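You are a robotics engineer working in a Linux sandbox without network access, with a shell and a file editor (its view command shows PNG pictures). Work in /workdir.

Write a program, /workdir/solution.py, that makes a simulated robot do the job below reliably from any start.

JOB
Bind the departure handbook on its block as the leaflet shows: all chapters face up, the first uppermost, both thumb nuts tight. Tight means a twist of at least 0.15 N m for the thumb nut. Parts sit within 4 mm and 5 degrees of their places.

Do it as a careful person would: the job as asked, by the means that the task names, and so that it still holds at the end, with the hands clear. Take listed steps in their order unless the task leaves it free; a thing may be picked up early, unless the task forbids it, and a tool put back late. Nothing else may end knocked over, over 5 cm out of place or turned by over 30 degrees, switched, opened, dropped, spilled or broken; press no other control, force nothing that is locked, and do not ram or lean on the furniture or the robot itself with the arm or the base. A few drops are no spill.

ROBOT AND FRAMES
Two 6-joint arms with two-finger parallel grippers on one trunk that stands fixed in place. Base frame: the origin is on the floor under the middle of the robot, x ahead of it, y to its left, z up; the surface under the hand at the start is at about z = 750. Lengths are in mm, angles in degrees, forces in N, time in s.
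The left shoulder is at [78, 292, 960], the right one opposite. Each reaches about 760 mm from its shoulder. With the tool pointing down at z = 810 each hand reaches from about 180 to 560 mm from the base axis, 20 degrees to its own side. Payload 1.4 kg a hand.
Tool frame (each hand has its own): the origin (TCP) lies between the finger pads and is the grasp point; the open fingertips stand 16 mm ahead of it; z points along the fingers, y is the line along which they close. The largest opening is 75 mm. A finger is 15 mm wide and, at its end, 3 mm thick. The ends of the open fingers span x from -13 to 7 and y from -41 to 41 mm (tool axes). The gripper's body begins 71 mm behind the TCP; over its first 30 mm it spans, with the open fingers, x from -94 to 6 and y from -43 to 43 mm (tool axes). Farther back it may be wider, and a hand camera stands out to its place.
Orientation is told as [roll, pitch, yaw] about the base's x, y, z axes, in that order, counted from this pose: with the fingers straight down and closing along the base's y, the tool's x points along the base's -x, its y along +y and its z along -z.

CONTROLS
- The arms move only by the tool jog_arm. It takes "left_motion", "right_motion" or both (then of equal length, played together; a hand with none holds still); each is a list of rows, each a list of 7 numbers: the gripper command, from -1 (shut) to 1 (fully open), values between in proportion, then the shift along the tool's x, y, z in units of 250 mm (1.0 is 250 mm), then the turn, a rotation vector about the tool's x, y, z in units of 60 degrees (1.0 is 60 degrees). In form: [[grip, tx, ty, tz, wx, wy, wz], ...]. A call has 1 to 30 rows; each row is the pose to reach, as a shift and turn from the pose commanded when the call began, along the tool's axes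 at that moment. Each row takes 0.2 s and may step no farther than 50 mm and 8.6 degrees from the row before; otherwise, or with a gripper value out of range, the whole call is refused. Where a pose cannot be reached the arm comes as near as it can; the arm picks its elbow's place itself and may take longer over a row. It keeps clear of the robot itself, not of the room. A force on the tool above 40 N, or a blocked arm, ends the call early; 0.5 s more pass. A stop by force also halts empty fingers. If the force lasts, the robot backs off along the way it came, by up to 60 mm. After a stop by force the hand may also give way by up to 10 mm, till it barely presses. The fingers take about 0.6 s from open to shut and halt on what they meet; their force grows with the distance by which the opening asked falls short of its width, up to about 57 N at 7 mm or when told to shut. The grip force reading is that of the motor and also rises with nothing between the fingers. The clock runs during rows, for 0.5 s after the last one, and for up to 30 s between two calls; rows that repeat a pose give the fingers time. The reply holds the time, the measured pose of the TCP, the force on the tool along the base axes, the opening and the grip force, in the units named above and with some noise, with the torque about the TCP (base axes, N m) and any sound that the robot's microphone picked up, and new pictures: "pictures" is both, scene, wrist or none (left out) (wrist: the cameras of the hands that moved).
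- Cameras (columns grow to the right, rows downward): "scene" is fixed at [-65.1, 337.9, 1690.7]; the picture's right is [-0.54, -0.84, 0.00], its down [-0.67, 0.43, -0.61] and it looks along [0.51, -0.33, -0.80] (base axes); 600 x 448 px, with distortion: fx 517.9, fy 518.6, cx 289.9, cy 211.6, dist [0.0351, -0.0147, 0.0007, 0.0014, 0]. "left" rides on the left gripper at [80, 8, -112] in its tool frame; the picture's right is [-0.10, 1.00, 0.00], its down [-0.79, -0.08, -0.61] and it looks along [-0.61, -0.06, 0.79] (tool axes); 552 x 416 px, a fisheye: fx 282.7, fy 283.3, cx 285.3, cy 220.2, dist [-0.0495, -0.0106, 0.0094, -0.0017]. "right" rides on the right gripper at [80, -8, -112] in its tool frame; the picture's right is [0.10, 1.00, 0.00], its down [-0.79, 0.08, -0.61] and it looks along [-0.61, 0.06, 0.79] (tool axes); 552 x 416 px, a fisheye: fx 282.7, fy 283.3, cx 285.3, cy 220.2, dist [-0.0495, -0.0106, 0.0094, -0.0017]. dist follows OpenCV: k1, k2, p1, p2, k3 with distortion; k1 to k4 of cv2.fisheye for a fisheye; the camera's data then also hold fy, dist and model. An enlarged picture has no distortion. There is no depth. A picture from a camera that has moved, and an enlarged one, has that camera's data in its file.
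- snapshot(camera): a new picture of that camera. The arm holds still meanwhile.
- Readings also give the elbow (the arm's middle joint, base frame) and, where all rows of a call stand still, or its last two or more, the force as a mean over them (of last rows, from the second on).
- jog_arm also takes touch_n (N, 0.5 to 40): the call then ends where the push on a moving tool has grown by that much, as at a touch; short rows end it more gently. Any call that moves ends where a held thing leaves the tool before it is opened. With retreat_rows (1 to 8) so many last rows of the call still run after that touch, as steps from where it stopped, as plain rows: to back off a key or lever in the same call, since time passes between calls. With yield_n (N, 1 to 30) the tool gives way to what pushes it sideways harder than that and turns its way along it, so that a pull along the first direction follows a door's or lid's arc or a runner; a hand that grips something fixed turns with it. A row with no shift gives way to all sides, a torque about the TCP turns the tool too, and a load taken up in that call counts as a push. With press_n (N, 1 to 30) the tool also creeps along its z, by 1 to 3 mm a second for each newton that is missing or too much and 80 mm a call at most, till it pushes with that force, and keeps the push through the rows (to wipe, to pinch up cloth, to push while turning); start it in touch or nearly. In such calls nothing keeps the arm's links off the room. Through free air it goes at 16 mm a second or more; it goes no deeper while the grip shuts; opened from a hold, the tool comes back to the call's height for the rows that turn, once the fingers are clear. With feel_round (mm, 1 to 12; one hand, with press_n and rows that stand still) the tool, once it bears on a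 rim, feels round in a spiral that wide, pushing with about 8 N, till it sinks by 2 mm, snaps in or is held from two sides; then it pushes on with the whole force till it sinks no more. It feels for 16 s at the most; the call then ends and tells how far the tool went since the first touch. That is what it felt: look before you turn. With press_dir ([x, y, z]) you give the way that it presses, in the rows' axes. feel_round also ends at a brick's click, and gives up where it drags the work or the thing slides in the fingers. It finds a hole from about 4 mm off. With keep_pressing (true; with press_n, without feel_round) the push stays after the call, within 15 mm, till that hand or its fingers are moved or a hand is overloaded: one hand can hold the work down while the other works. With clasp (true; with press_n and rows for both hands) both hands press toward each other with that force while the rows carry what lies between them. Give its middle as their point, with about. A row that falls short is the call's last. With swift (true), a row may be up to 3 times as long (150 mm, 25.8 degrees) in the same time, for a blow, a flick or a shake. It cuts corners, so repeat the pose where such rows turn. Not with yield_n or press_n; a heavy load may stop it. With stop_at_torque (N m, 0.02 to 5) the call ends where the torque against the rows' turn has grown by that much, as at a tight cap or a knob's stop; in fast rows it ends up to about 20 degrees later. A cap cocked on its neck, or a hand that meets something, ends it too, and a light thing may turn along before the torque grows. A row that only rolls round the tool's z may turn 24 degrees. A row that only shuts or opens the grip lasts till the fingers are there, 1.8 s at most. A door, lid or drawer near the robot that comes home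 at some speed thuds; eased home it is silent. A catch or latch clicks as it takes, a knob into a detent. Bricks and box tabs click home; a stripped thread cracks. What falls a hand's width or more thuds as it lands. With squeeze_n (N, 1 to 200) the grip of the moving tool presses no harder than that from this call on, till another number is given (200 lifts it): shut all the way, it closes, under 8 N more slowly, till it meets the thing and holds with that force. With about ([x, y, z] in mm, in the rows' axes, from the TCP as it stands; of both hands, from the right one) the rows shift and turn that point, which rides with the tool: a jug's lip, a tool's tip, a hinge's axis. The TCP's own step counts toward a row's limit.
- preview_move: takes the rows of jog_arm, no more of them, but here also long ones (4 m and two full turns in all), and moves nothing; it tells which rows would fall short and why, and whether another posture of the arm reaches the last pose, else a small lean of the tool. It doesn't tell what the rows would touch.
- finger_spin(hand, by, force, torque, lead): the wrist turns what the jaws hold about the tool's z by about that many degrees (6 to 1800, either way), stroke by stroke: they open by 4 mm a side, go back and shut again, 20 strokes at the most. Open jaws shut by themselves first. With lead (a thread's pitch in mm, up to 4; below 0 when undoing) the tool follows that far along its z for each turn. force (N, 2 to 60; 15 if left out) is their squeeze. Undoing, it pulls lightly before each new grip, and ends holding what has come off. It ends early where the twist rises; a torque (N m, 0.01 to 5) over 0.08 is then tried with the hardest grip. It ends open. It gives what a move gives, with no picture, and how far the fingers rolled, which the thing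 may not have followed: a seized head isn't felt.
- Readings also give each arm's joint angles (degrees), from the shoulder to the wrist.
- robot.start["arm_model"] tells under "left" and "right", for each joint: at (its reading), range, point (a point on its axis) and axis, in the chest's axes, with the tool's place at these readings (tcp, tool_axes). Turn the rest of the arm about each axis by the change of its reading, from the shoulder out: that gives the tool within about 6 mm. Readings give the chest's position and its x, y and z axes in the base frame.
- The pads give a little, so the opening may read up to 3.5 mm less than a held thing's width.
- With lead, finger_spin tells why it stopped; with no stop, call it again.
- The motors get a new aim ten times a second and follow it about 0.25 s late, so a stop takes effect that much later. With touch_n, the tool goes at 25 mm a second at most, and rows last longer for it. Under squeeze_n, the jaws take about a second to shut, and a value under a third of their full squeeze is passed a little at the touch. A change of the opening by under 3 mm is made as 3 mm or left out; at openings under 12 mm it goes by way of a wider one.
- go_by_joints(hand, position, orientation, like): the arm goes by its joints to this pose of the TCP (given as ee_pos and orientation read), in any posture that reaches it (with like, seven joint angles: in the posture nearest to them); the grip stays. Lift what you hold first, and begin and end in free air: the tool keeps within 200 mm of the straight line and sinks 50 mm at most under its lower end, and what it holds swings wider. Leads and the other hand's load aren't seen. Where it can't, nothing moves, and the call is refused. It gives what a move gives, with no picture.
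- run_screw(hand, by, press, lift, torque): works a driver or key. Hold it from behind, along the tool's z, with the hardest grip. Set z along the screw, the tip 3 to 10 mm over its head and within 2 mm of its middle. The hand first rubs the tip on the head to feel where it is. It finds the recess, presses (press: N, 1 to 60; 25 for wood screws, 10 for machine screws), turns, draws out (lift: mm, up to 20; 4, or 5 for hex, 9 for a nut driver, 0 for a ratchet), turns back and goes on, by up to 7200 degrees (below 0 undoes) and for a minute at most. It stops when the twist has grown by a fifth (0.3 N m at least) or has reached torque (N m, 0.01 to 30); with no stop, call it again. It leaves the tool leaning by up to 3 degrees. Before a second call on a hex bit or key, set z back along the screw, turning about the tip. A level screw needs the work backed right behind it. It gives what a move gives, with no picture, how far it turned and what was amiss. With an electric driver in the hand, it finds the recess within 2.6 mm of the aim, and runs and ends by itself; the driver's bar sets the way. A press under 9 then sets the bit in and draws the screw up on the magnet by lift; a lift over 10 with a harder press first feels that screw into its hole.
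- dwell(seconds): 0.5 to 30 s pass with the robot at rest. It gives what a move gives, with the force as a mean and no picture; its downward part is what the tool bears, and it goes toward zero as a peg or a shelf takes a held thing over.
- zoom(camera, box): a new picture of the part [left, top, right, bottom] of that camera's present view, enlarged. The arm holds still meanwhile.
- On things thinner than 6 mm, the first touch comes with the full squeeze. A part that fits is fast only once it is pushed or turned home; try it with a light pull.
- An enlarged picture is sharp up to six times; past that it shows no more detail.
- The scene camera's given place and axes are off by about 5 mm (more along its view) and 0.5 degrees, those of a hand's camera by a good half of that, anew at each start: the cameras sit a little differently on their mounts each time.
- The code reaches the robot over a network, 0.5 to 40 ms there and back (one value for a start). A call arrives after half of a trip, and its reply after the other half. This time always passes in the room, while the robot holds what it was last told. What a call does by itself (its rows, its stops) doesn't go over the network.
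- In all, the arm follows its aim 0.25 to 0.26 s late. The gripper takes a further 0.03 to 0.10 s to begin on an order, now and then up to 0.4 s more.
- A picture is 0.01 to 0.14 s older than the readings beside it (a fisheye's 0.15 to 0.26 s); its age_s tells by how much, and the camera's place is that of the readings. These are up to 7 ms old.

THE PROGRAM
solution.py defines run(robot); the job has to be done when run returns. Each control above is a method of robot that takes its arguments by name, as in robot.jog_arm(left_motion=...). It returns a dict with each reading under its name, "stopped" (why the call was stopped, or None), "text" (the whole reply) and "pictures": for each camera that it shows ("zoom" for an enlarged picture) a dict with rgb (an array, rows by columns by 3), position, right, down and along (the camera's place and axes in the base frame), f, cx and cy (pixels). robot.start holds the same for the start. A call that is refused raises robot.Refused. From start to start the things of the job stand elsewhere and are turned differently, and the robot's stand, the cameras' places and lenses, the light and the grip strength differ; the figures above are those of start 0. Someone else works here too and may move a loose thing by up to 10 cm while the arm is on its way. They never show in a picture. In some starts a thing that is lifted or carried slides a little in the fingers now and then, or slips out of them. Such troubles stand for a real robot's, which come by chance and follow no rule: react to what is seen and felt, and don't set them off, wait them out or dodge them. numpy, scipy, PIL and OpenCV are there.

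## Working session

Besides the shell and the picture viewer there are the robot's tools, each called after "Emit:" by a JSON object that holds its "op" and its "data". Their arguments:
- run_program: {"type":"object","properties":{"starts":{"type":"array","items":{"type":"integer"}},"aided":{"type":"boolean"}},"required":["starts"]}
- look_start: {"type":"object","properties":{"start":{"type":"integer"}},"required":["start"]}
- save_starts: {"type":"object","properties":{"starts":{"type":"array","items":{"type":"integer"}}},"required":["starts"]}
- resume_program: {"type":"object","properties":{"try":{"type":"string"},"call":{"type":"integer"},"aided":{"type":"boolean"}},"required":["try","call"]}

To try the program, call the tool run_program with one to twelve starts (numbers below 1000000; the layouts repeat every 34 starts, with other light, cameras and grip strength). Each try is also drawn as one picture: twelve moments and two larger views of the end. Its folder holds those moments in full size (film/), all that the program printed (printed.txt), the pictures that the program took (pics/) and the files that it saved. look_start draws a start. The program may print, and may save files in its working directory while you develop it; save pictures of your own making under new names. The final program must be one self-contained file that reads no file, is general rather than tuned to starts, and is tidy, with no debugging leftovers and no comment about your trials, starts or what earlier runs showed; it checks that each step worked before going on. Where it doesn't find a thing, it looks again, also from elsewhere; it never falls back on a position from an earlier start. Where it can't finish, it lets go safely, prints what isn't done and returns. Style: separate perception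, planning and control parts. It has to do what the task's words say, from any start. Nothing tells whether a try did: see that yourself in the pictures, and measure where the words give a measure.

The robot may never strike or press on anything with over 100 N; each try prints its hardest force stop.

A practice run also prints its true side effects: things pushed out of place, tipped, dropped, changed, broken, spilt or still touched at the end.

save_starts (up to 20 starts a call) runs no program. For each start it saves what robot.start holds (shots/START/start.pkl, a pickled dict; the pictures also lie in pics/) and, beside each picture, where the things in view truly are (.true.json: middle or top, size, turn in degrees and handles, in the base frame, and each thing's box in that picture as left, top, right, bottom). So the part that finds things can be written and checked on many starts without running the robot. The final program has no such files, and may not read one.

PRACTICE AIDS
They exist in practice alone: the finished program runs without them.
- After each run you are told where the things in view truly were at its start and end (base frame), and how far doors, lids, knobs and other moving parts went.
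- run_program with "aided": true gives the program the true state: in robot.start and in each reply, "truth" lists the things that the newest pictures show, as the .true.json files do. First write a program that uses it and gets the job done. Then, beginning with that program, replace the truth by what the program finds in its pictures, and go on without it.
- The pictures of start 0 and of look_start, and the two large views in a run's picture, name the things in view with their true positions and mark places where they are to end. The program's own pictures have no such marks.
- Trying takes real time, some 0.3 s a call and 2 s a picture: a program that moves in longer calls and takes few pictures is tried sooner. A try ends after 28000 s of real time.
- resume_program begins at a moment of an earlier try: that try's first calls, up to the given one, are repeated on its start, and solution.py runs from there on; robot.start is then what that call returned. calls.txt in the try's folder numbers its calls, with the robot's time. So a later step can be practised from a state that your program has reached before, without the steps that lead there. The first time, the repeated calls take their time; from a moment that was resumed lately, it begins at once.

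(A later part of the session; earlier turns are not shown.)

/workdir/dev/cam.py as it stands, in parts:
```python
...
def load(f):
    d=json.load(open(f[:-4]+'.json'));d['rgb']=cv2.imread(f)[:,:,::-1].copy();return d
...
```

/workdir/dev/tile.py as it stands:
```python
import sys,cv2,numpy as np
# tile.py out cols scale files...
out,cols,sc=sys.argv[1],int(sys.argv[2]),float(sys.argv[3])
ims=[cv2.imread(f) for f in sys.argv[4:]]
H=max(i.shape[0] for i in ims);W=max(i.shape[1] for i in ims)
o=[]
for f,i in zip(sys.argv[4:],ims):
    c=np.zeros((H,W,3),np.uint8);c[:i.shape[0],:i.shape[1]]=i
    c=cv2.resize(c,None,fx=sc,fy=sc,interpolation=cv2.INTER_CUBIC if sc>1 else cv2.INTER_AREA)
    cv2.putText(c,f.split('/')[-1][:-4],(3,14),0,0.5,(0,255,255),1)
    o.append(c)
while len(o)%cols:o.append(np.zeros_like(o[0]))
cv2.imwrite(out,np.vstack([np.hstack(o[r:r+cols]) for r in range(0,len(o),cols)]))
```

```bash
cd /workdir && cat src/00_geometry.py src/10_vision.py
```

```text
"""Binds the departure handbook: chapters, front cover, clamping strip and two thumb nuts.

Lengths are in mm and angles in degrees. The arms' readings are several degrees off, so each
hand measures its work with a camera and moves by the difference that it sees.
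"""
import collections
import itertools

import cv2
import numpy as np
from scipy.spatial import ConvexHull
from scipy.spatial.transform import Rotation

# ======================================================================================
# Geometry
# ======================================================================================

X, Y, Z = np.eye(3)


def unit(v):
    v = np.asarray(v, float)
    return v / (np.linalg.norm(v, axis=-1, keepdims=True) + 1e-12)


def turn(*vector):
    """The rotation matrix of a rotation vector."""
    return cv2.Rodrigues(np.radians(np.array(vector, float)))[0]


def turn_of(matrix):
    """The rotation vector of a rotation matrix."""
    return np.degrees(Rotation.from_matrix(matrix).as_rotvec())


def angle_between(a, b):
    return float(np.degrees(np.arccos(np.clip(unit(a) @ unit(b), -1, 1))))


def turn_onto(a, b):
    """The shortest rotation that takes direction a to direction b."""
    return turn(*(unit(np.cross(a, b)) * angle_between(a, b)))


class Pose:
    """A frame: its origin p and its axes, the columns of R."""

    def __init__(self, p=(0, 0, 0), R=None):
        self.p = np.array(p, float)
        self.R = np.eye(3) if R is None else np.array(R, float)

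    def __matmul__(self, other):
        if isinstance(other, Pose):
            return Pose(self.p + self.R @ other.p, self.R @ other.R)
        return np.asarray(other, float) @ self.R.T + self.p

    @property
    def inv(self):
        return Pose(-self.R.T @ self.p, self.R.T)

    @property
    def yaw(self):
        return float(np.degrees(np.arctan2(self.R[1, 0], self.R[0, 0])))

    def shifted(self, shift):
        return Pose(self.p + shift, self.R)

    def way_to(self, other):
        """The shift and the rotation vector that lead to another pose."""
        return other.p - self.p, turn_of(other.R @ self.R.T)

    def toward(self, other, share):
        shift, rotation = self.way_to(other)
        return Pose(self.p + share * shift, turn(*(share * rotation)) @ self.R)


TOOL_DOWN = np.diag([-1.0, 1.0, -1.0])


def tool_pose(reply, hand):
    angles = Rotation.from_euler("xyz", reply[hand + "_orientation"], degrees=True)
    return Pose(reply[hand + "_ee_pos"], angles.as_matrix() @ TOOL_DOWN)


class Chain:
    """Forward and inverse kinematics of one arm."""

    JOINTS = [0, 1, 3, 4, 5, 6]
    WEIGHT = np.array([1, 1, 1, 3, 3, 3.0])

    def __init__(self, start, hand):
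        model = start["arm_model"][hand]
        chest = Pose(start["chest position"], np.array(start["chest axes"]).T)
        self.home = np.array(model["at"])[self.JOINTS]
        self.low, self.high = np.array(model["range"])[self.JOINTS].T
        self.points = chest @ np.array(model["point"])[self.JOINTS]
        self.axes = unit(np.array(model["axis"])[self.JOINTS] @ chest.R.T)
        axes = Rotation.from_matrix(chest.R @ np.array(model["tool_axes"]).T).as_matrix()
        self.tool = Pose(chest @ model["tcp"], axes)

    def links(self, q):
        """The tool's pose, and a point on each joint's axis with that axis."""
        frame, points, axes = Pose(), [], []
        for point, axis, angle in zip(self.points, self.axes, q - self.home):
            points.append(frame @ point)
            axes.append(frame.R @ axis)
            R = turn(*(axis * angle))
            frame = frame @ Pose(point - R @ point, R)
        return frame @ self.tool, np.array(points), np.array(axes)

    def pose(self, q):
        return self.links(q)[0]

    def solve(self, pose, near):
        """The joint angles for a tool pose, and by how much they miss it."""
        q = np.array(near, float)
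        for _ in range(40):
            tool, points, axes = self.links(q)
            error = np.concatenate(tool.way_to(pose)) * self.WEIGHT
            if np.abs(error).max() < 2e-3:
                break
            J = np.hstack([np.radians(np.cross(axes, tool.p - points)), axes]).T
            J = J * self.WEIGHT[:, None]
            step = np.linalg.solve(J.T @ J + 0.02 * np.eye(6), J.T @ error)
            step *= min(1.0, 15 / (np.abs(step).max() + 1e-9))
            q = np.clip(q + step, self.low, self.high)
        return q, float(np.linalg.norm(error))

    def room(self, q):
        """How far the joints are from their ends; a stretched elbow counts as an end."""
        return float(min((q - self.low).min(), (self.high - q).min(), (q[2] - 14) / 3))


# ======================================================================================
# Perception: pictures, colours, and models fitted to edges
# ======================================================================================

# Hue, its tolerance, and the least and most saturation, in log-opponent colour.
HUES = {
    "red": (28, 13, 0.62, 9), "pink": (22, 20, 0.22, 0.75), "orange": (62, 13, 0.62, 9),
    "yellow": (85, 12, 0.62, 9), "green": (140, 22, 0.25, 9), "teal": (205, 22, 0.28, 9),
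    "navy": (255, 19, 0.25, 9), "purple": (300, 20, 0.28, 9), "wood": (72, 18, 0.2, 0.68),
    "brass": (78, 18, 0.68, 9), "grey": (0, 999, -1, 0.17),
}


def likeness(rgb, colour):
    """How well white-balanced pixels match a named colour, from 0 to 1."""
    r, g, b = np.moveaxis(np.log(rgb + 6.0), -1, 0)
    u, v = (r - g) / 2 ** 0.5, (r + g - 2 * b) / 6 ** 0.5
    saturation = np.hypot(u, v)
    if colour == "black":
        return np.clip((4.45 - (r + g + b) / 3) / 0.3, 0, 1) * np.clip(3 - saturation / 0.13, 0, 1)
    hue, tolerance, least, most = HUES[colour]
    off = (np.degrees(np.arctan2(v, u)) - hue + 180) % 360 - 180
    return (np.clip(2 - 1.5 * np.abs(off) / tolerance, 0, 1)
            * np.clip(0.5 + (saturation - least) / 0.14, 0, 1)
            * np.clip(0.5 + (most - saturation) / 0.14, 0, 1))


class Solid:
    """A convex body that may hide things from a camera."""

    def __init__(self, corners):
        self.faces = np.unique(ConvexHull(corners).equations.round(5), axis=0)

    def hides(self, eye, points):
        start = self.faces[:, :3] @ eye + self.faces[:, 3]
        rate = (points - eye) @ self.faces[:, :3].T + 1e-9
        cross = -start / rate
        enter = np.where(rate < 0, cross, 0).max(1)
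        leave = np.where(rate > 0, cross, 1).min(1)
        return np.maximum(enter, 0) < np.minimum(leave, 1) - 1e-4


def box_corners(low, high):
    return np.array(list(itertools.product(*zip(low, high))), float)


def hand_solids(tool, width):
    """The gripper's fingers and body, a little enlarged."""
    finger = np.array([[8, -1, 19], [-14, -1, 19], [8, 5, 19], [-14, 5, 19], [8, -1, -75],
                       [8, 31, -55], [8, 31, -75], [-94, -1, -60], [-94, 25, -60]])
    fingers = [(finger + Y * width / 2) * [1, side, 1] for side in (-1, 1)]
    body = box_corners([-94, -56, -140], [8, 56, -62])
    return [Solid(tool @ corners) for corners in fingers + [body]]


class View:
    """A picture with its camera's pose and lens, and what stands in its way."""

    def __init__(self, picture, offset=(0, 0, 0), balance=(1, 1, 1), solids=()):
        rgb = np.asarray(picture["rgb"], np.float32) * np.float32(balance)
        self.rgb = cv2.GaussianBlur(rgb, (0, 0), 0.7)
        axes = Rotation.from_matrix(np.c_[picture["right"], picture["down"], picture["along"]])
        self.pose = Pose(np.add(picture["position"], offset), axes.as_matrix())
        self.focal = np.array([picture["f"], picture.get("fy", picture["f"])])
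        self.centre = np.array([picture["cx"], picture["cy"]])
        self.model, self.dist = picture.get("model"), picture.get("dist")
        self.solids = list(solids)

    def project(self, points):
        local = self.pose.inv @ np.reshape(points, (-1, 3))
        if self.model == "fisheye":
            radius = np.hypot(local[:, 0], local[:, 1]) + 1e-9
            angle = np.arctan2(radius, local[:, 2])
            bent = angle * np.polyval(np.r_[self.dist[::-1], 1], np.minimum(angle, 1.5) ** 2)
            flat = local[:, :2] * (bent / radius)[:, None]
        else:
            flat = local[:, :2] / np.maximum(local[:, 2:], 1e-3)
            if self.model:
                square = np.minimum((flat ** 2).sum(1, keepdims=True), 1)
                flat = flat * (1 + self.dist[0] * square + self.dist[1] * square ** 2)
        return flat * self.focal + self.centre

    def sees(self, points, solids=()):
        points = np.reshape(points, (-1, 3))
        pixels = self.project(points)
        seen = ((pixels > 3) & (pixels < np.array(self.rgb.shape[1::-1]) - 4)).all(1)
        if self.model == "fisheye":
            seen &= np.linalg.norm((pixels - self.centre) / self.focal, axis=1) < 0.98
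        for solid in self.solids + list(solids):
            seen[seen] = ~solid.hides(self.pose.p, points[seen])
        return seen

    def at(self, pixels):
        """The colours at an array of pixel positions."""
        grid = np.clip(pixels, -9, 9999).astype(np.float32).reshape(len(pixels), -1, 2)
        rgb = cv2.remap(self.rgb, grid, None, cv2.INTER_LINEAR, borderMode=cv2.BORDER_REPLICATE)
        return rgb.reshape(*pixels.shape[:-1], 3)

    def share(self, points, colour):
        """How much of the visible ones of these points has the colour."""
        points = points[self.sees(points)]
        return float(likeness(self.at(self.project(points)), colour).mean()) if len(points) else 0.0


def grid_points(low, high, z, step):
    xs, ys = (np.arange(a, b + 1e-6, step) for a, b in zip(low, high))
    return np.stack(np.meshgrid(xs, ys, [z], indexing="ij"), -1)[:, :, 0]


def patch(low, high, step=4.0, z=0.0):
    return grid_points(low, high, z, step).reshape(-1, 3)


def search_plane(view, pattern, z, low, high, yaws, step=3.0, count=1):
    """Finds where a pattern of (points, colour, weight) lies best on a level plane.

    Returns (pose, score) for the best places; a perfect and wholly visible match scores 1.
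    """
    grid = grid_points(low, high, z, step)
    seen = view.sees(grid).reshape(grid.shape[:2])
    rgb = view.at(view.project(grid).reshape(*seen.shape, 2))
    maps = {colour: cv2.GaussianBlur(np.float32((2 * likeness(rgb, colour) - 1) * seen), (0, 0), 0.8)
            for _, colour, _ in pattern}
    reach = int(max(np.linalg.norm(points, axis=1).max() for points, _, _ in pattern) / step) + 2
    scores = np.zeros((len(yaws), *seen.shape), np.float32)
    for score, yaw in zip(scores, yaws):
        kernels = {colour: np.zeros((2 * reach + 1,) * 2, np.float32) for colour in maps}
        for points, colour, weight in pattern:
            cells = np.round(points @ turn(0, 0, yaw).T / step).astype(int)[:, :2] + reach
            np.add.at(kernels[colour], tuple(cells.T), weight / len(points))
        for colour, kernel in kernels.items():
            score += cv2.filter2D(maps[colour], -1, kernel, borderType=cv2.BORDER_CONSTANT)
    scores /= sum(abs(weight) for _, _, weight in pattern)
    places = []
    for _ in range(count):
        k, i, j = np.unravel_index(scores.argmax(), scores.shape)
        places.append((Pose(grid[i, j], turn(0, 0, yaws[k])), float(scores[k, i, j])))
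        scores[:, np.linalg.norm(grid - grid[i, j], axis=2) < 22] = -1
    return places


class Edges:
    """Points on a model's edges, each with its edge's direction and the coloured side."""

    def __init__(self):
        self.rows = np.zeros((0, 3, 3))
        self.colours = np.zeros(0, "U12")
        self.solids = []

    def add(self, points, along, inward, colour):
        self.rows = np.vstack([self.rows, np.stack(np.broadcast_arrays(points, along, inward), 1)])
        self.colours = np.r_[self.colours, [colour] * len(points)]

    def line(self, a, b, inward, colour, step=5.0):
        a, b = np.array(a, float), np.array(b, float)
        count = max(2, int(np.linalg.norm(b - a) / step))
        shares = (np.arange(count)[:, None] + 0.75) / (count + 0.5)
        self.add(a + shares * (b - a), unit(b - a), unit(inward), colour)

    def arc(self, centre, radius, angles, side, colour):
        """A level arc; side is 1 where the colour lies outside it and -1 where inside."""
        angles = np.radians(angles)
        outward = np.c_[np.cos(angles), np.sin(angles), 0 * angles]
        self.add(centre + radius * outward, np.cross(Z, outward), side * outward, colour)

    def outline(self, low, high, eye, colour, step=5.0):
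        """The silhouette of a box as seen from the eye."""
        bounds = np.array([low, high], float)
        facing = np.array([eye < bounds[0], eye > bounds[1]])
        for k, (i, j) in enumerate([(1, 2), (2, 0), (0, 1)]):
            for m, n in itertools.product((0, 1), repeat=2):
                if facing[m, i] != facing[n, j]:
                    ends, inward = bounds.copy(), np.zeros(3)
                    ends[:, i], ends[:, j] = bounds[m, i], bounds[n, j]
                    inward[i], inward[j] = 1 - 2 * m, 1 - 2 * n
                    self.line(*ends, inward, colour, step)


def match_edges(view, edges, pose, reach):
    """Looks across each visible edge, up to reach pixels, for the end of its colour.

    Returns the model's points, the pixels found, the outward normals and the matches' strengths.
    """
    seen = view.sees(pose @ edges.rows[:, 0])
    for solid in edges.solids:
        seen[seen] = ~solid.hides(pose.inv @ view.pose.p, edges.rows[seen, 0])
    if not seen.any():
        return np.zeros((0, 3)), np.zeros((0, 2)), np.zeros((0, 2)), np.zeros(0)
    (points, along, inward), colours = edges.rows[seen].transpose(1, 0, 2), edges.colours[seen]
    pixels = view.project(pose @ points)
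    normals = unit(view.project(pose @ (points + 0.1 * along)) - pixels)[:, ::-1] * [1, -1]
    inside = view.project(pose @ (points + 0.1 * inward)) - pixels
    normals *= np.where((normals * inside).sum(1, keepdims=True) > 0, -1, 1)
    offsets = np.arange(-reach - 3, reach + 3.1, 0.5)
    rgb = view.at(pixels[:, None] + offsets[None, :, None] * normals[:, None])
    like = np.zeros(rgb.shape[:2])
    for colour in set(colours):
        match = likeness(rgb[colours == colour], colour.removeprefix("not "))
        like[colours == colour] = 1 - match if colour.startswith("not ") else match
    shifted = [np.s_[:, 6 + k:len(offsets) - 6 + k] for k in range(-6, 7)]
    ending = (np.mean([like[s] for s in shifted[1:5]], 0)
              * (1 - 0.8 * np.mean([like[s] for s in shifted[9:]], 0)))
    change = np.linalg.norm(rgb[shifted[8]] - rgb[shifted[4]], axis=2)
    peak = (change >= np.roll(change, 1, 1)) & (change >= np.roll(change, -1, 1))
    peak[:, [0, -1]] = False
    strength = peak * ending * change / (change + 8)
    best = np.clip((strength * (1 - 0.3 * (offsets[6:-6] / reach) ** 2)).argmax(1), 1, None)
    rows = np.arange(len(best))
    a, b, c = (change[rows, best + k] for k in (-1, 0, 1))
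    found = offsets[6 + best] + 0.25 * np.clip((c - a) / (2 * b - a - c + 1e-6), -1, 1)
    return points, pixels + found[:, None] * normals, normals, strength[rows, best]


def fit_edges(view, model, guess, reaches, spread=(15, 15, 15, 5, 5, 5)):
    """Moves a model from a guessed pose onto its edges in the picture.

    model(eye) gives the edges in the model's frame, and spread how far the guess may be off along
    and about the model's axes. Returns the pose and the share of the edges that bear it out.
    """
    spread, state = np.array(spread, float), np.zeros(6)

    def posed(x):
        return guess @ Pose(x[:3] * spread[:3], turn(*(x[3:] * spread[3:])))

    for reach in reaches:
        pose = posed(state)
        points, found, normals, strength = match_edges(view, model(pose.inv @ view.pose.p), pose, reach)
        if (strength > 0.15).sum() < 8:
            return guess, 0.0

        def misses(x):
            return ((view.project(posed(x) @ points) - found) * normals).sum(1)

        for scale in np.array([1, 0.7, 0.5, 0.35, 0.25]) * max(reach, 3) * 0.8:
            miss = misses(state)
            J = np.array([(misses(state + 0.01 * e) - miss) / 0.01 for e in np.eye(6)]).T
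            weight = (strength > 0.15) * strength / scale ** 2 / (1 + (miss / scale) ** 2) ** 2
            state -= np.linalg.solve(J.T * weight @ J + np.eye(6), J.T @ (weight * miss) + state)
    return posed(state), float(((np.abs(misses(state)) < 1.5) & (strength > 0.15)).mean())
```

```bash
cd /workdir && cat src/12_things.py src/30_control.py; cat build.sh dev/dbg.py dev/lib.py dev/t2.py
```

```text
# ======================================================================================
# Perception: the things of the job
# ======================================================================================

TABLE = 750.0

# The sheets in the leaflet's order, from the bottom up: thickness, place of the tab along the
# fore-edge, and slot in the sorter. A sheet's frame lies in its middle: x runs up the page,
# y to the spine and z out of its face.
Sheet = collections.namedtuple("Sheet", "name colour thickness tab slot")
SHEETS = [
    Sheet("daily life chapter", "pink", 4.0, -87, 5),
    Sheet("enrolment chapter", "purple", 4.0, -58, 1),
    Sheet("insurance chapter", "teal", 4.0, -29, 7),
    Sheet("bank chapter", "green", 4.0, 0, 3),
    Sheet("housing chapter", "yellow", 4.0, 29, 0),
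    Sheet("flight chapter", "orange", 4.0, 58, 6),
    Sheet("visa chapter", "red", 4.0, 87, 2),
    Sheet("front cover", "navy", 3.0, None, 4),
]
HALF_LENGTH, HALF_WIDTH = 105.0, 74.0
HOLES = np.array([[-40.0, 62.0, 0.0], [40.0, 62.0, 0.0]])
HOLE_RADIUS = 3.25

# The book's frame lies in the middle of the back cover's upper face, with a sheet's axes.
BOOK_LEVEL = 813.0
POST_HEIGHT, POST_RADIUS = 46.0, 2.5

# The sorter's frame lies in the middle of the standing sheets' upper edges, with x along them.
SORTER_LEVEL = 904.0


def slot_pose(sheet):
    """Where a sheet stands, in the sorter's frame."""
    return Pose([0, 105 - 30 * sheet.slot, -HALF_WIDTH], turn(-90, 0, 0))


def sheet_boxes(sheet):
    half = np.array([HALF_LENGTH, HALF_WIDTH, sheet.thickness / 2])
    boxes = [np.array([-half, half])]
    if sheet.tab is not None:
        boxes.append(np.array([[sheet.tab - 13, -85, -1.5], [sheet.tab + 13, -HALF_WIDTH, 1.5]]))
    return boxes


def sorter_model(sheets, others=()):
    """The outlines of standing sheets; the others only hide them."""
    def boxes(group):
        return [(np.sort(slot_pose(sheet) @ box, axis=0), sheet.colour)
                for sheet in group for box in sheet_boxes(sheet)]

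    solids = [Solid(box_corners(low + 0.3, high - 0.3)) for (low, high), _ in boxes([*sheets, *others])]
    solids.append(Solid(box_corners([-82, -125, -160], [82, 125, -97])))
    solids.append(Solid(box_corners([-115, -125, -160], [115, 125, -146])))

    def model(eye):
        edges = Edges()
        edges.solids = solids
        for (low, high), colour in boxes(sheets):
            edges.outline(low, high, eye, colour)
        return edges

    return model


def find_sorter(view, sheets, low=(200, -620), high=(720, 120), yaws=range(-36, 37, 3)):
    pattern = []
    for sheet in sheets:
        edge = patch((-100, 0), (100, 0)) + Y * slot_pose(sheet).p[1]
        beside = np.vstack([edge + 9 * Y, edge - 9 * Y, edge[:8] - 38 * X, edge[-8:] + 38 * X])
        pattern += [(edge, sheet.colour, 1.0), (beside, sheet.colour, -0.7)]
    guess, _ = search_plane(view, pattern, SORTER_LEVEL, low, high, yaws)[0]
    return fit_edges(view, sorter_model(sheets), guess, (24, 16, 10, 6, 3), (20, 15, 12, 3, 3, 4))


def cover_model(eye):
    edges = Edges()
    edges.outline([-HALF_LENGTH, -HALF_WIDTH, -0.1], [HALF_LENGTH, HALF_WIDTH, 0], eye, "navy")
    return edges


def find_book(view):
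    """The bare back cover on its block."""
    around = patch((-125, -94), (125, 94))
    rim = around[(np.abs(around[:, :2]) > [HALF_LENGTH + 4, HALF_WIDTH + 4]).any(1)]
    pattern = [(patch((-100, -70), (100, 70)), "navy", 1.0), (rim, "navy", -0.7)]
    guess, _ = search_plane(view, pattern, BOOK_LEVEL, (200, -160), (720, 500), range(-30, 31, 5))[0]
    return fit_edges(view, cover_model, guess, (24, 14, 8, 4, 3), (15, 15, 12, 3, 3, 4))


def white_balance(view):
    """The gains that make the table's top grey."""
    points = patch((220, -500), (620, 560), 10, TABLE)
    rgb = view.at(view.project(points[view.sees(points)]))
    plain = rgb[(np.ptp(rgb, axis=1) < 0.3 * rgb.max(1)) & (rgb.mean(1) > 80)]
    return plain.mean() / np.median(plain, axis=0) if len(plain) > 50 else np.ones(3)


# ======================================================================================
# Control
# ======================================================================================


class Trouble(Exception):
    """A step did not work."""


class Slipped(Trouble):
    """What the hand held has left it."""


class Arm:
    """One arm, driven joint by joint, with its aims set ahead for friction and sag."""

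    STIFFNESS = np.array([80, 80, 80, 10, 10, 10.0])        # N m / rad
    FRICTION = np.array([0.35, 1.45, 1.0, 1.3, 0.85, 0.7])   # lag of a sliding joint
    SHORTEST = np.array([0.25, 0.4, 0.4, 0.4, 0.3, 0.3])     # jump of a joint that breaks free
    ROUGH = np.array([0.2, 0.3, 0.35, 0.5, 0.45, 0.6])
    FINE = np.array([0.1, 0.17, 0.2, 0.25, 0.2, 0.35])
    WIDEST = 75.0

    def __init__(self, robot, hand):
        self.robot, self.hand = robot, hand
        self.chain = Chain(robot.start, hand)
        self.opening = self.WIDEST
        self.load = (0.0, np.zeros(3))
        self.lag = np.c_[np.zeros(6), self.FRICTION]
        self.lag_spread = np.tile(np.diag([0.3, 0.2]) ** 2, (6, 1, 1))
        self._read(robot.start)
        self.anchor()

    def _read(self, reply):
        self.reply = reply
        self.pose = tool_pose(reply, self.hand)
        self.width = reply[self.hand + "_grip_width"]
        self.force = np.array(reply[self.hand + "_wrist_force"])
        coarse = np.array(reply[self.hand + "_joint angles"])[Chain.JOINTS]
        self.q = self.chain.solve(self.pose, coarse)[0]

    def anchor(self):
        """Makes the commanded pose known, by commanding the present one absolutely."""
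        self.aim = np.clip(self.q + self._rest_lead(self.q), self.chain.low + 1.5,
                           self.chain.high - 1.5)
        self.aim_pose = self.chain.pose(self.aim)
        angles = Rotation.from_matrix(self.aim_pose.R @ TOOL_DOWN).as_euler("xyz", degrees=True)
        try:
            self._read(self.robot.go_by_joints(
                hand=self.hand, position=self.aim_pose.p.tolist(), orientation=angles.tolist(),
                like=np.insert(self.aim, 2, 0.0).tolist()))
        except self.robot.Refused as e: #DBG
            print("anchor refused", e) #DBG
            self.aim, self.aim_pose = self.q, self.pose #DBG
        except self.robot.Refused:
            self.aim, self.aim_pose = self.q, self.pose

    def wait(self, seconds=0.5):
        self._read(self.robot.dwell(seconds=seconds))

    def lead_for(self, q, force, at=(0, 0, 0)):
        """How far the aims must lead the joints for a point of the tool to exert a force."""
        tool, points, axes = self.chain.links(q)
        torque = np.cross(axes, tool @ at - points) @ np.asarray(force, float) / 1000
        return np.degrees(torque / self.STIFFNESS)

    def _rest_lead(self, q):
        weight, centre = self.load
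        return self.lag[:, 0] + self.lead_for(q, weight * Z, centre)

    def aim_for(self, q, way=0.0):
        """The aim that brings the joints to q when they move the given way (-1 to 1 each)."""
        return q + self._rest_lead(q) + way * self.lag[:, 1]

    def _learn(self, way, travel=0.0):
        """Updates sag and friction (a Kalman filter) for the joints that have just slid."""
        self.lag_spread += np.diag([0.05, 0.02]) ** 2 * (1 + min(travel, 60) / 2)
        surprise = self.aim - self.aim_for(self.q, way)
        for j in np.flatnonzero(way):
            h = np.array([1.0, way[j]])
            gain = self.lag_spread[j] @ h / (h @ self.lag_spread[j] @ h + 0.12 ** 2)
            self.lag[j] += gain * np.clip(surprise[j], -0.8, 0.8)
            self.lag_spread[j] -= np.outer(gain, h @ self.lag_spread[j])
        self.lag[:, 0] = np.clip(self.lag[:, 0], -2, 2)
        self.lag[:, 1] = np.clip(self.lag[:, 1], 0.4 * self.FRICTION, 1.7 * self.FRICTION)

    def play(self, aims, **options):
        """Runs through joint aims, one a row. Returns why it stopped early, or None."""
        aims = [np.clip(a, self.chain.low + 0.2, self.chain.high - 0.2) for a in aims]
        for first in range(0, len(aims), 30):
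            part = aims[first:first + 30]
            poses = [self.chain.pose(aim) for aim in part]
            grip = 2 * self.opening / self.WIDEST - 1
            steps = [self.aim_pose.inv @ pose for pose in poses]
            rows = [np.r_[grip, s.p / 250, turn_of(s.R) / 60].tolist() for s in steps]
            reply = self.robot.jog_arm(**{self.hand + "_motion": rows}, **options)
            self._read(reply)
            self.aim, self.aim_pose = part[-1], poses[-1]
            why = reply["stopped"] or ("out of reach" if "out of reach" in reply["text"] else None)
            odd_lines(reply) #DBG
            if why:
                self.wait()
                self.anchor()
                if "left the tool" in why:
                    raise Slipped(why)
                return why
        return None

    def follow(self, path, learn=True, **options):
        """Moves along joint angles, one set a row, and comes to rest."""
        steps = np.diff([self.q] + list(path), axis=0)
        ways = np.clip(steps / 0.04, -1, 1)
        aims = [self.aim_for(q, 0.9 * way) for q, way in zip(path, ways)]
        travel = np.abs(path[-1] - self.q).max()
        why = self.play(aims + aims[-1:] * 2, **options)
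        if why:
            raise Trouble(f"the {self.hand} arm was stopped: {why}")
        if learn:
            sliding = (np.abs(steps[-3:].sum(0)) > 0.5) & (np.abs(ways[-1]) == 1)
            self._learn(ways[-1] * sliding, travel)

    def joints_for(self, pose, near=None):
        q, miss = self.chain.solve(pose, self.q if near is None else near)
        if miss > 2:
            raise Trouble(f"the {self.hand} arm does not reach {pose.p.round()}")
        return q

    def path_through(self, goals, step, swing):
        """Rows through goals: a pose is reached in a straight line, joint angles by the joints."""
        path = [self.q]
        for goal in goals:
            start = path[-1]
            here = self.chain.pose(start)
            if isinstance(goal, Pose):
                shift, rotation = here.way_to(goal)
                rows = max(np.linalg.norm(shift) / step, np.linalg.norm(rotation) / swing)
                for share in np.linspace(0, 1, int(rows) + 2)[1:]:
                    path.append(self.joints_for(here.toward(goal, share), path[-1]))
            else:
                poses = [self.chain.pose(q) for q in np.linspace(start, goal, 9)]
                ways = np.array([a.way_to(b) for a, b in zip(poses, poses[1:])])
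                rows = 8 * (np.linalg.norm(ways, axis=2) / [step, swing]).max()
                path.extend(np.linspace(start, goal, int(rows) + 2)[1:])
        return path[1:]

    def move(self, *goals, step=25.0, swing=5.0, **options):
        """Moves through goals, by at most step and swing a row, easing in and out."""
        path = [self.q] + self.path_through(goals, step, swing)
        path.insert(1, path[0] + 0.3 * (path[1] - path[0]))
        path.insert(-1, path[-1] + 0.3 * (path[-2] - path[-1]))
        self.follow(path[1:], **options)

    def settle(self, goal, tolerance=ROUGH, tries=4):
        """Nudges each joint that is off its goal, and leaves the others stuck where they are.

        A joint cannot slide by less than one jump, so for a shorter way it takes a run-up.
        """
        goal = self.joints_for(goal) if isinstance(goal, Pose) else goal
        extra = np.zeros(6)
        for _ in range(tries):
            before, error = self.q, np.clip(goal - self.q, -3, 3)
            way = np.sign(error) * (np.abs(error) > tolerance)
            if not way.any():
                break
            short = (way != 0) & (np.abs(error) < self.SHORTEST)
            end = self.aim_for(before + error * np.abs(way) + way * extra, way)
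            start = self.aim_for(before - short * way * (self.SHORTEST + 0.15), -way * short)
            run_up = [(self.aim + start) / 2] + [start] * 2 if short.any() else []
            why = self.play(run_up + [end + s * (start - end) for s in (0.5, 0.2, 0, 0, 0)])
            if why:
                raise Trouble(f"the {self.hand} arm was stopped: {why}")
            slid = way * (self.q - before) > 0.15
            extra = np.where(slid | short, 0, extra + 0.15) * np.abs(way)
            self._learn(way * (slid | short))
        dbg("settle", self.hand, _, (goal - self.q).round(2), "lag", self.lag.T.round(2).tolist(), level=2) #DBG

    def set_opening(self, opening, **options):
        self.opening = opening
        self.play([self.aim_for(self.q)] * 4, **options)


#!/bin/bash
# build.sh final | build.sh [extra dev files]
cd /workdir
if [ "$1" = final ]; then cat src/*.py | grep -v '#DBG$' > solution.py
else cat src/*.py dev/dbg.py "$@" > solution.py; fi
python3 -m py_compile solution.py && wc -l solution.py
import pickle, time
np.set_printoptions(precision=2, suppress=True, linewidth=220)
_LOG = open('log.txt', 'w')
def dbg(*a, level=1):
    print(*a, file=_LOG, flush=True)
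def odd_lines(r):
    for l in r['text'].split('\n'):
        if not l.startswith(('time_s', 'left_', 'right_', 'chest', 'left joints allow', 'right joints allow')): dbg('  REPLY', r.get('time_s'), l)
def ps(P): return f"{P.p.round(1)} {turn_of(P.R).round(1)}"
def truth(r, name): return [t for t in r.get('truth', []) if name in t['name']]
import glob,json,pickle,time,sys
for _f in sorted(glob.glob('/workdir/src/*.py')): exec(compile(open(_f).read(),_f,'exec'))
np.set_printoptions(precision=2,suppress=True,linewidth=220)
def dbg(*a,level=1): print(*a)
def ps(P): return f"{P.p.round(1)} {turn_of(P.R).round(1)}"
def loadpic(f):
    d=json.load(open(f[:-4]+'.json'));d['rgb']=cv2.imread(f)[:,:,::-1].copy()
    if 'dist' in d:d['dist']=np.array(d['dist'])
    return d
def overlay(view,items,sc=1.5,crop=None):
    im=cv2.resize(np.clip(view.rgb[:,:,::-1],0,255).astype(np.uint8),None,fx=sc,fy=sc,interpolation=cv2.INTER_CUBIC)
    for model,pose in items:
        pts,found,nr,st=match_edges(view,model(pose.inv@view.pose.p),pose,3)
        if not len(pts):continue
        px=view.project(pose@pts)
        for a,b,s in zip(px,found,st):
            ok=s>0.15 and np.linalg.norm(a-b)<1.5
            cv2.circle(im,tuple((((a+.5)*sc-.5)*16).astype(int).tolist()),14,(0,255,0) if ok else (255,0,255),-1,cv2.LINE_AA,4)
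    if crop is not None:
        c=((view.project(crop[0])[0]+.5)*sc).astype(np.float32);im=cv2.getRectSubPix(im,crop[1],(float(c[0]),float(c[1])))
    return im
def sheet(ims,cols,f='out/a.png'):
    H=max(i.shape[0] for i in ims);W=max(i.shape[1] for i in ims);o=[]
    for i in ims:
        c=np.zeros((H,W,3),np.uint8);c[:i.shape[0],:i.shape[1]]=i;o.append(c)
    while len(o)%cols:o.append(np.zeros_like(o[0]))
    cv2.imwrite(f,np.vstack([np.hstack(o[r:r+cols]) for r in range(0,len(o),cols)]))
def hs(rgb):
    r,g,b=np.moveaxis(np.log(rgb+6.0),-1,0);u,v=(r-g)/2**.5,(r+g-2*b)/6**.5
    return np.degrees(np.arctan2(v,u))%360,np.hypot(u,v),(r+g+b)/3
exec(open('dev/lib.py').read())
ims=[];C={}
for st in(2,11,15,32):
    D=pickle.load(open(f'runs/008_start{st}/shots.pkl','rb'));T={t['name']:t for t in D['start']['truth']};bal={}
    B=Pose([*T['back cover']['centre'][:2],813]);S=Pose([*T['chapter sorter']['centre'][:2],904],turn(0,0,T['chapter sorter']['yaw']+90))
    for s in D['shots']:
        tool=Pose(s['p'],s['R']);sol=hand_solids(tool,s['width'])
        if 'survey' in s['tag']:bal[s['hand']]=white_balance(View(s['pic'],solids=sol))
        v=View(s['pic'],balance=bal[s['hand']],solids=sol);t=time.time()
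        if s['tag'] in('lsurvey','station'): P,q=find_book(v);m=cover_model;TP=B
        elif s['tag'] in('rsurvey','rlook','rpre'):
            m=sorter_model(SHEETS);TP=S
            P,q=find_sorter(v,SHEETS) if s['tag']!='rpre' else fit_edges(v,m,P,(24,16,10,6,3))
            for sh in SHEETS:
                pts=P@(patch((-100,0),(100,0))+Y*slot_pose(sh).p[1]);pts=pts[v.sees(pts)]
                if s['tag']=='rlook':C.setdefault(sh.colour,[]).append(np.array(hs(v.at(v.project(pts)))).T)
        else: continue
        true=TP@P.inv@tool
        print(st,s['tag'],ps(P),round(q,2),'tool err',*[a.round(1) for a in tool.way_to(true)],round(time.time()-t,2))
        if st==11 or (st==15 and s['tag']=='rlook'):ims.append(overlay(v,[(m,P)],1.15))
for c,v in C.items():print(c,np.percentile(np.vstack(v),[5,50,95],axis=0).T.round(2).tolist())
sheet(ims,3)
```

View /workdir/start0/pics/000_scene.png

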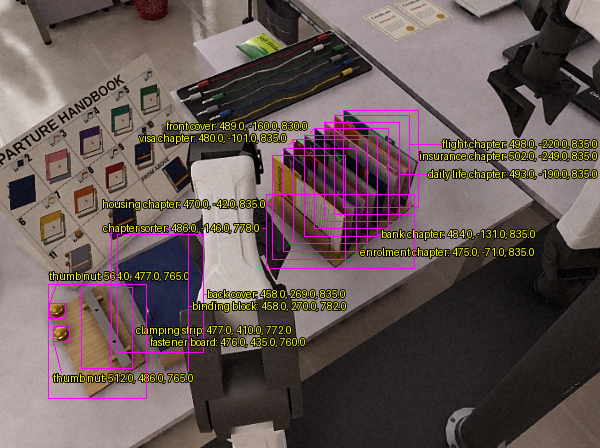

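```bash
cd /workdir && cat dev/e3.py dev/e4.py dev/reach.py; ls runs/007_start4/pics; python3 -c "
import json;print(json.dumps(json.load(open('shots/0/pics/'+[f for f in __import__('os').listdir('shots/0/pics') if 'scene' in f and 'true' in f][0])))[:5000])"
```

```text
def sync(A,p,R):
    r=A.robot.go_by_joints(hand=A.h,position=[float(v) for v in p],orientation=[float(v) for v in R2rpy(R)]);A.read(r);A.cp=np.array(p,float);A.cR=R
def settle(A,p,R,n=3):
    qs=A.K.ik(p,R,A.q)[0]
    for i in range(n):
        A.read(A.robot.dwell(seconds=0.5))
        q=A.K.ik(A.p,A.R,A.q)[0];c=A.K.ik(A.cp,A.cR,A.q)[0]
        A.play([A.K.fk(c+0.8*(qs-q))])
    print('settled',A.p-p,logR(A.R@R.T))
def run(robot):
    L,Rr=Arm(robot,'left'),Arm(robot,'right')
    T={t['name']:t for t in robot.start['truth']}
    b=np.array(T['binding block']['centre']);so=np.array(T['chapter sorter']['centre']);yaw=T['chapter sorter']['yaw']+90
    sync(L,L.p,L.R);sync(Rr,Rr.p,Rr.R)
    RL=rv([-12,0,0])@rv([0,0,90])@R0
    pL=np.array([b[0],b[1]+75,1075])-RL@[80,8,-112]
    print(L.K.ik(pL,RL,L.q))
    L.move(pL,RL);L.show()
    a=np.radians(45);G=np.array([[-np.cos(a),np.sin(a),0],[0,0,1],[np.sin(a),np.cos(a),0]]).T;g=np.array([0,-62,0])
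    S=rv([0,0,yaw])@rv([-90,0,0]);c=np.r_[T['daily life chapter']['centre'][:2],830]
    p=c+S@g;R=S@G
    Rr.g=-0.5;Rr.move(p+[0,0,120],R);Rr.move(p+[0,0,55],R);settle(Rr,p+[0,0,55],R);robot.snapshot(camera='right')
    Rr.move(Rr.cp-[0,0,55],v=10);settle(Rr,p,R,2);robot.snapshot(camera='right')
    Rr.g=-1;Rr.play([(Rr.cp,Rr.cR)]*3);Rr.show('shut %s'%Rr.r['right_gripper_force']);robot.snapshot(camera='right')
    Rr.move(p+[0,0,185],R,v=15);Rr.show();robot.dwell(seconds=0.5);robot.snapshot(camera='right')
    S=rv([-8,0,0]);hole=np.array([b[0],b[1]+61,885]);p2=hole+S@(g-[0,62,0]);R2=S@G
    pa,Ra=Rr.cp.copy(),Rr.cR.copy()
    for k in range(1,7):
        r=Rr.move(pa+(np.array([p2[0],p2[1]-130,1030])-pa)*k/6,rv(logR(R2@Ra.T)*k/6)@Ra,v=15,w=4);Rr.show(r['right_gripper_force'])
        if r['stopped']:return
        if k in(3,6):r=robot.zoom(camera='right',box=[240,150,350,250])
    Rr.move([p2[0],p2[1]-50,p2[2]+40],R2);Rr.show()
    robot.dwell(seconds=0.5)
    for cam in('left','right','scene'):robot.snapshot(camera=cam)
    Rr.move(p2,R2);settle(Rr,p2,R2)
    for cam in('left','right','scene'):r=robot.snapshot(camera=cam)
    print([t for t in r['truth'] if 'daily' in t['name']])
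    robot.zoom(camera='left',box=[205,70,365,170]);robot.zoom(camera='right',box=[200,0,360,120])
    A=Rr;q0=A.K.ik(p2+[0,0,15],R2,A.q)[0];out={};print(q0)
    f=np.array([.25,1.2,.8,1.2,.7,.55]);rng=np.random.default_rng(0)
    for name,sg,n in (('p1',1,1),('p4',1,4),('m1',-1,1),('m4',-1,4)):
        rec=[];s=sg*np.array([1,1,-1,1,1,1])
        for i in range(12):
            q=q0+rng.uniform(-.3,.3,6);c0=q-s*(f+0.9);c1=q+s*f
            A.play([A.K.fk(c0)]*3+[A.K.fk(c0+(c1-c0)*k/n) for k in range(1,n+1)]+[A.K.fk(c1)]*2)
            q1=A.K.ik(A.p,A.R,A.q)[0];p1=A.p-A.K.fk(q)[0]
            A.play([A.K.fk(q)]*2)
            rec.append(np.r_[q1-q,A.K.ik(A.p,A.R,A.q)[0]-q,p1,A.p-A.K.fk(q)[0]])
        rec=np.array(rec);print(name,np.array2string(rec.mean(0),precision=2),'\n  ',np.array2string(rec.std(0),precision=2))
def run(robot):
    L,R=Arm(robot,'left'),Arm(robot,'right')
    T={t['name']:t for t in robot.start['truth']}
    b=np.array(T['back cover']['centre']);so=np.array(T['chapter sorter']['centre']);yaw=T['chapter sorter']['yaw']+90
    out=[]
    def snap(A,tag,box=None):
        r=robot.zoom(camera=A.hand,box=box) if box else robot.snapshot(camera=A.hand)
        out.append(dict(tag=tag,hand=A.hand,pic=r['pictures']['zoom' if box else A.hand],q=A.q,p=A.pose.p,R=A.pose.R,width=A.width,truth=r['truth']))
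    def cam(A,p,Rm): return Pose(np.array(p)-Rm@[80,8 if A is L else -8,-112],Rm)
    if R.pose.p[2]<1000:R.move(Pose([*R.pose.p[:2],1000],turn(0,-10,0)@TOOL_DOWN))
    L.move(cam(L,[300,270,1100],turn(0,-5,0)@TOOL_DOWN));snap(L,'lsurvey');snap(L,'ltips',[190,140,390,250])
    R.move(cam(R,[270,-250,1120],turn(0,-10,0)@TOOL_DOWN));snap(R,'rsurvey');snap(R,'rtips',[190,140,390,250])
    L.move(cam(L,[b[0],b[1]+70,1075],turn(-20,0,0)@turn(0,0,90)@TOOL_DOWN));snap(L,'station');snap(L,'posts',[205,90,365,170])
    S=Pose([so[0],so[1],904],turn(0,0,yaw));R.opening=18
    P=S@cam(R,[-150,-53,150],turn(0,-22,0)@TOOL_DOWN);R.move(P);R.settle(P,Arm.FINE,6);snap(R,'rlook')
    P=S@Pose([0,-45,45],turn(0,-45,0)@TOOL_DOWN);R.move(P);R.settle(P,Arm.FINE,6);snap(R,'rpre')
    L.move(cam(L,[b[0],b[1]+170,1040],turn(-15,0,0)@turn(0,0,90)@TOOL_DOWN));snap(L,'board')
    pickle.dump(dict(start={k:v for k,v in robot.start.items() if k!='pictures'},shots=out),open('shots.pkl','wb'))
import pickle,sys,json;sys.path.insert(0,'dev')
from kin import *
np.set_printoptions(precision=0,suppress=True,linewidth=220)
s=pickle.load(open('shots/0/start.pkl','rb'));K=Kin(s,'right')
LAY=[]
for i in range(34):
    T={}
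    for c in('scene','left','right'):
        for t in json.load(open(f'shots/{i}/pics/000_{c}.true.json'))['things']:T[t['name']]=t
    LAY.append((T['back cover']['centre'],T['chapter sorter']['centre'],T['chapter sorter']['yaw']+90))
def clear(q,so,yaw):
    p,R,P,A=K.fk(q,True)
    pts=[(P[2]+(P[3]-P[2])*t,r) for t,r in((0,58),(.25,42),(.5,36),(.75,40),(1,47))]+[(P[4]+A[4]*((P[5]-P[4])@A[4]),40)]+[(P[1]+(P[2]-P[1])*t,40) for t in(.5,.75)]
    d=[]
    for c,r in pts:
        l=rv([0,0,-yaw])@(c-np.r_[so[:2],832]);d.append(np.linalg.norm(np.maximum(np.abs(l)-[105,108,78],0))-r)
    return min(d)
for z in(870,845):
  for ad,u0 in((20,0),(30,0),(30,-30),(37,0),(37,-20),(45,0),(45,-20),(52,0)):
    a=np.radians(ad);G=np.array([[-np.cos(a),np.sin(a),0],[0,0,1],[np.sin(a),np.cos(a),0]]).T
    C=[];Q=[]
    for b,so,yaw in LAY:
        q,e=K.ik(np.array([b[0]+u0,b[1]-62,z]),rv([-8,0,0])@G,[40,50,100,-60,70,85]);C.append(clear(q,so,yaw));Q.append(q[3]-e)
    print(z,ad,u0,'clear',np.sort(C)[:8],np.argsort(C)[:4],'J4',np.sort(Q)[:5],np.argsort(Q)[:3])
000_left.json
000_left.png
000_right.json
000_right.png
000_scene.json
000_scene.png
014_right.json
014_right.png
021_right.json
021_right.png
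023_right.json
023_right.png
027_right.json
027_right.png
032_zoom.json
032_zoom.png
036_zoom.json
036_zoom.png
040_left.json
040_left.png
041_right.json
041_right.png
042_scene.json
042_scene.png
051_left.json
051_left.png
052_right.json
052_right.png
053_scene.json
053_scene.png
054_zoom.json
054_zoom.png
055_zoom.json
055_zoom.png
{"time_s": 0.0, "things": [{"name": "daily life chapter", "centre": [493.0, -190.0, 835.0], "size": [159.0, 210.0, 4.0], "yaw": 140.0, "tilt": 90, "foot_top_z": [756.0, 915.0], "box": [324, 122, 399, 221]}, {"name": "enrolment chapter", "centre": [475.0, -71.0, 835.0], "size": [159.0, 210.0, 4.0], "yaw": 129.0, "tilt": 90, "foot_top_z": [756.0, 915.0], "box": [283, 148, 356, 251]}, {"name": "insurance chapter", "centre": [502.0, -249.0, 835.0], "size": [159.0, 210.0, 4.0], "yaw": 115.0, "tilt": 90, "foot_top_z": [756.0, 915.0], "box": [343, 110, 418, 207]}, {"name": "bank chapter", "centre": [484.0, -131.0, 835.0], "size": [159.0, 210.0, 4.0], "yaw": 99.0, "tilt": 90, "foot_top_z": [756.0, 915.0], "box": [304, 135, 377, 236]}, {"name": "housing chapter", "centre": [470.0, -42.0, 835.0], "size": [159.0, 210.0, 4.0], "yaw": 82.0, "tilt": 90, "foot_top_z": [756.0, 915.0], "box": [272, 155, 345, 259]}, {"name": "flight chapter", "centre": [498.0, -220.0, 835.0], "size": [159.0, 210.0, 4.0], "yaw": 68.0, "tilt": 90, "foot_top_z": [756.0, 915.0], "box": [334, 115, 409, 214]}, {"name": "visa chapter", "centre": [480.0, -101.0, 835.0], "size": [159.0, 210.0, 4.0], "yaw": 57.0, "tilt": 90, "foot_top_z": [756.0, 915.0], "box": [293, 139, 367, 243]}, {"name": "front cover", "centre": [489.0, -160.0, 830.0], "size": [148.0, 210.0, 3.0], "yaw": 99.0, "tilt": 90, "foot_top_z": [756.0, 904.0], "box": [314, 128, 388, 228]}, {"name": "clamping strip", "centre":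 [477.0, 410.0, 772.0], "size": [18.0, 190.0, 4.0], "yaw": -86.0, "tilt": 0, "foot_top_z": [770.0, 774.0], "box": [81, 287, 132, 368]}, {"name": "thumb nut", "centre": [512.0, 486.0, 765.0], "size": [25.0, 25.0, 14.0], "yaw": -105.0, "tilt": 0, "foot_top_z": [758.0, 772.0], "box": [53, 326, 69, 341]}, {"name": "thumb nut", "centre": [564.0, 477.0, 765.0], "size": [25.0, 25.0, 14.0], "yaw": -174.0, "tilt": 0, "foot_top_z": [758.0, 772.0], "box": [49, 303, 65, 318]}, {"name": "back cover", "centre": [458.0, 269.0, 835.0], "size": [148.0, 210.0, 50.0], "yaw": -90.0, "tilt": 0, "foot_top_z": [810.0, 859.0], "box": [117, 234, 203, 352]}, {"name": "binding block", "centre": [458.0, 270.0, 782.0], "size": [164.0, 228.0, 63.0], "yaw": -90.0, "tilt": 0, "foot_top_z": [750.0, 813.0], "box": [111, 228, 188, 371]}, {"name": "fastener board", "centre": [476.0, 435.0, 760.0], "size": [110.0, 200.0, 20.0], "yaw": -86.0, "tilt": 0, "foot_top_z": [750.0, 770.0], "box": [48, 284, 146, 398]}, {"name": "chapter sorter", "centre": [486.0, -146.0, 778.0], "size": [250.0, 230.0, 56.0], "yaw": -81.0, "tilt": 0, "foot_top_z": [750.0, 806.0], "box": [266, 194, 414, 268]}]}
```

```bash
cd /workdir && python3 dev/tile.py out/a.png 3 1 runs/007_start4/pics/{040_left,051_left,052_right,054_zoom,055_zoom,053_scene}.png
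```

```text
(no output)
```

View /workdir/out/a.png

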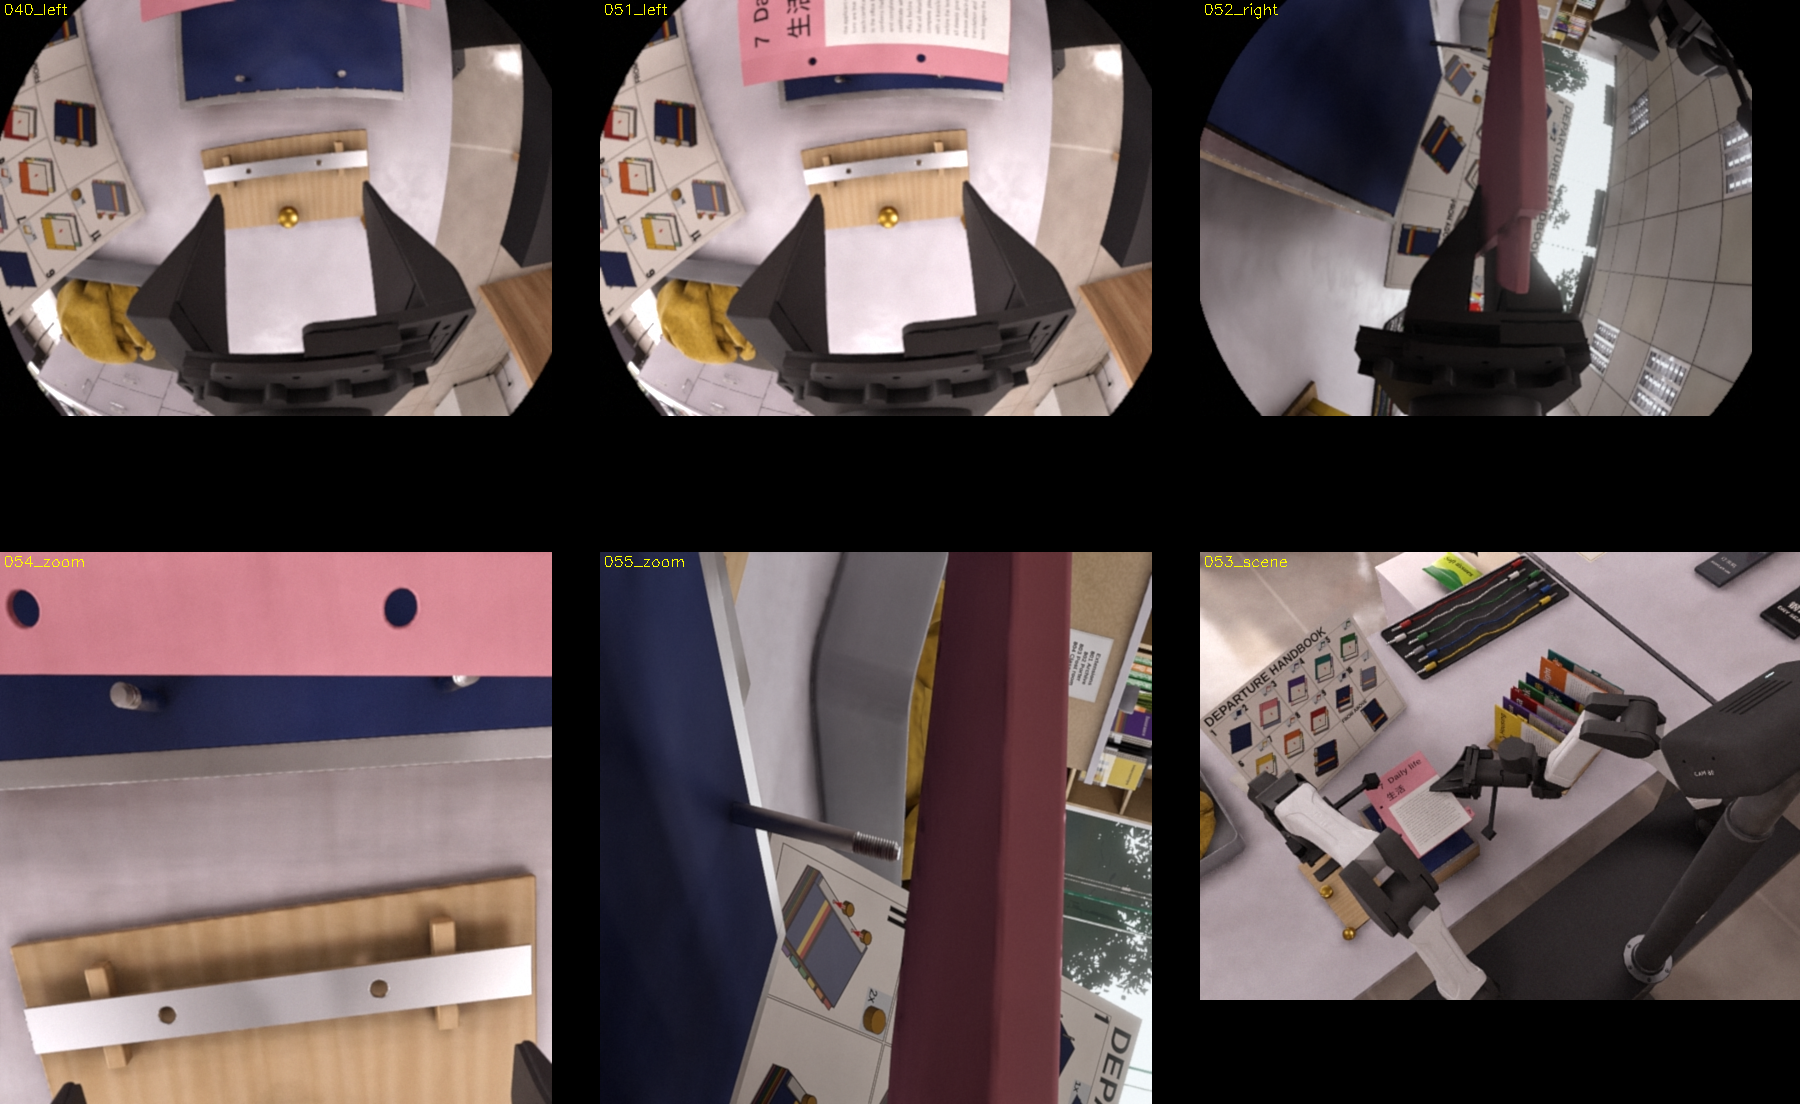

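```bash
cd /workdir && python3 dev/tile.py out/a.png 6 0.55 $(for i in $(seq 0 23); do echo shots/$i/pics/000_right.png; done)
```

```text
(no output)
```

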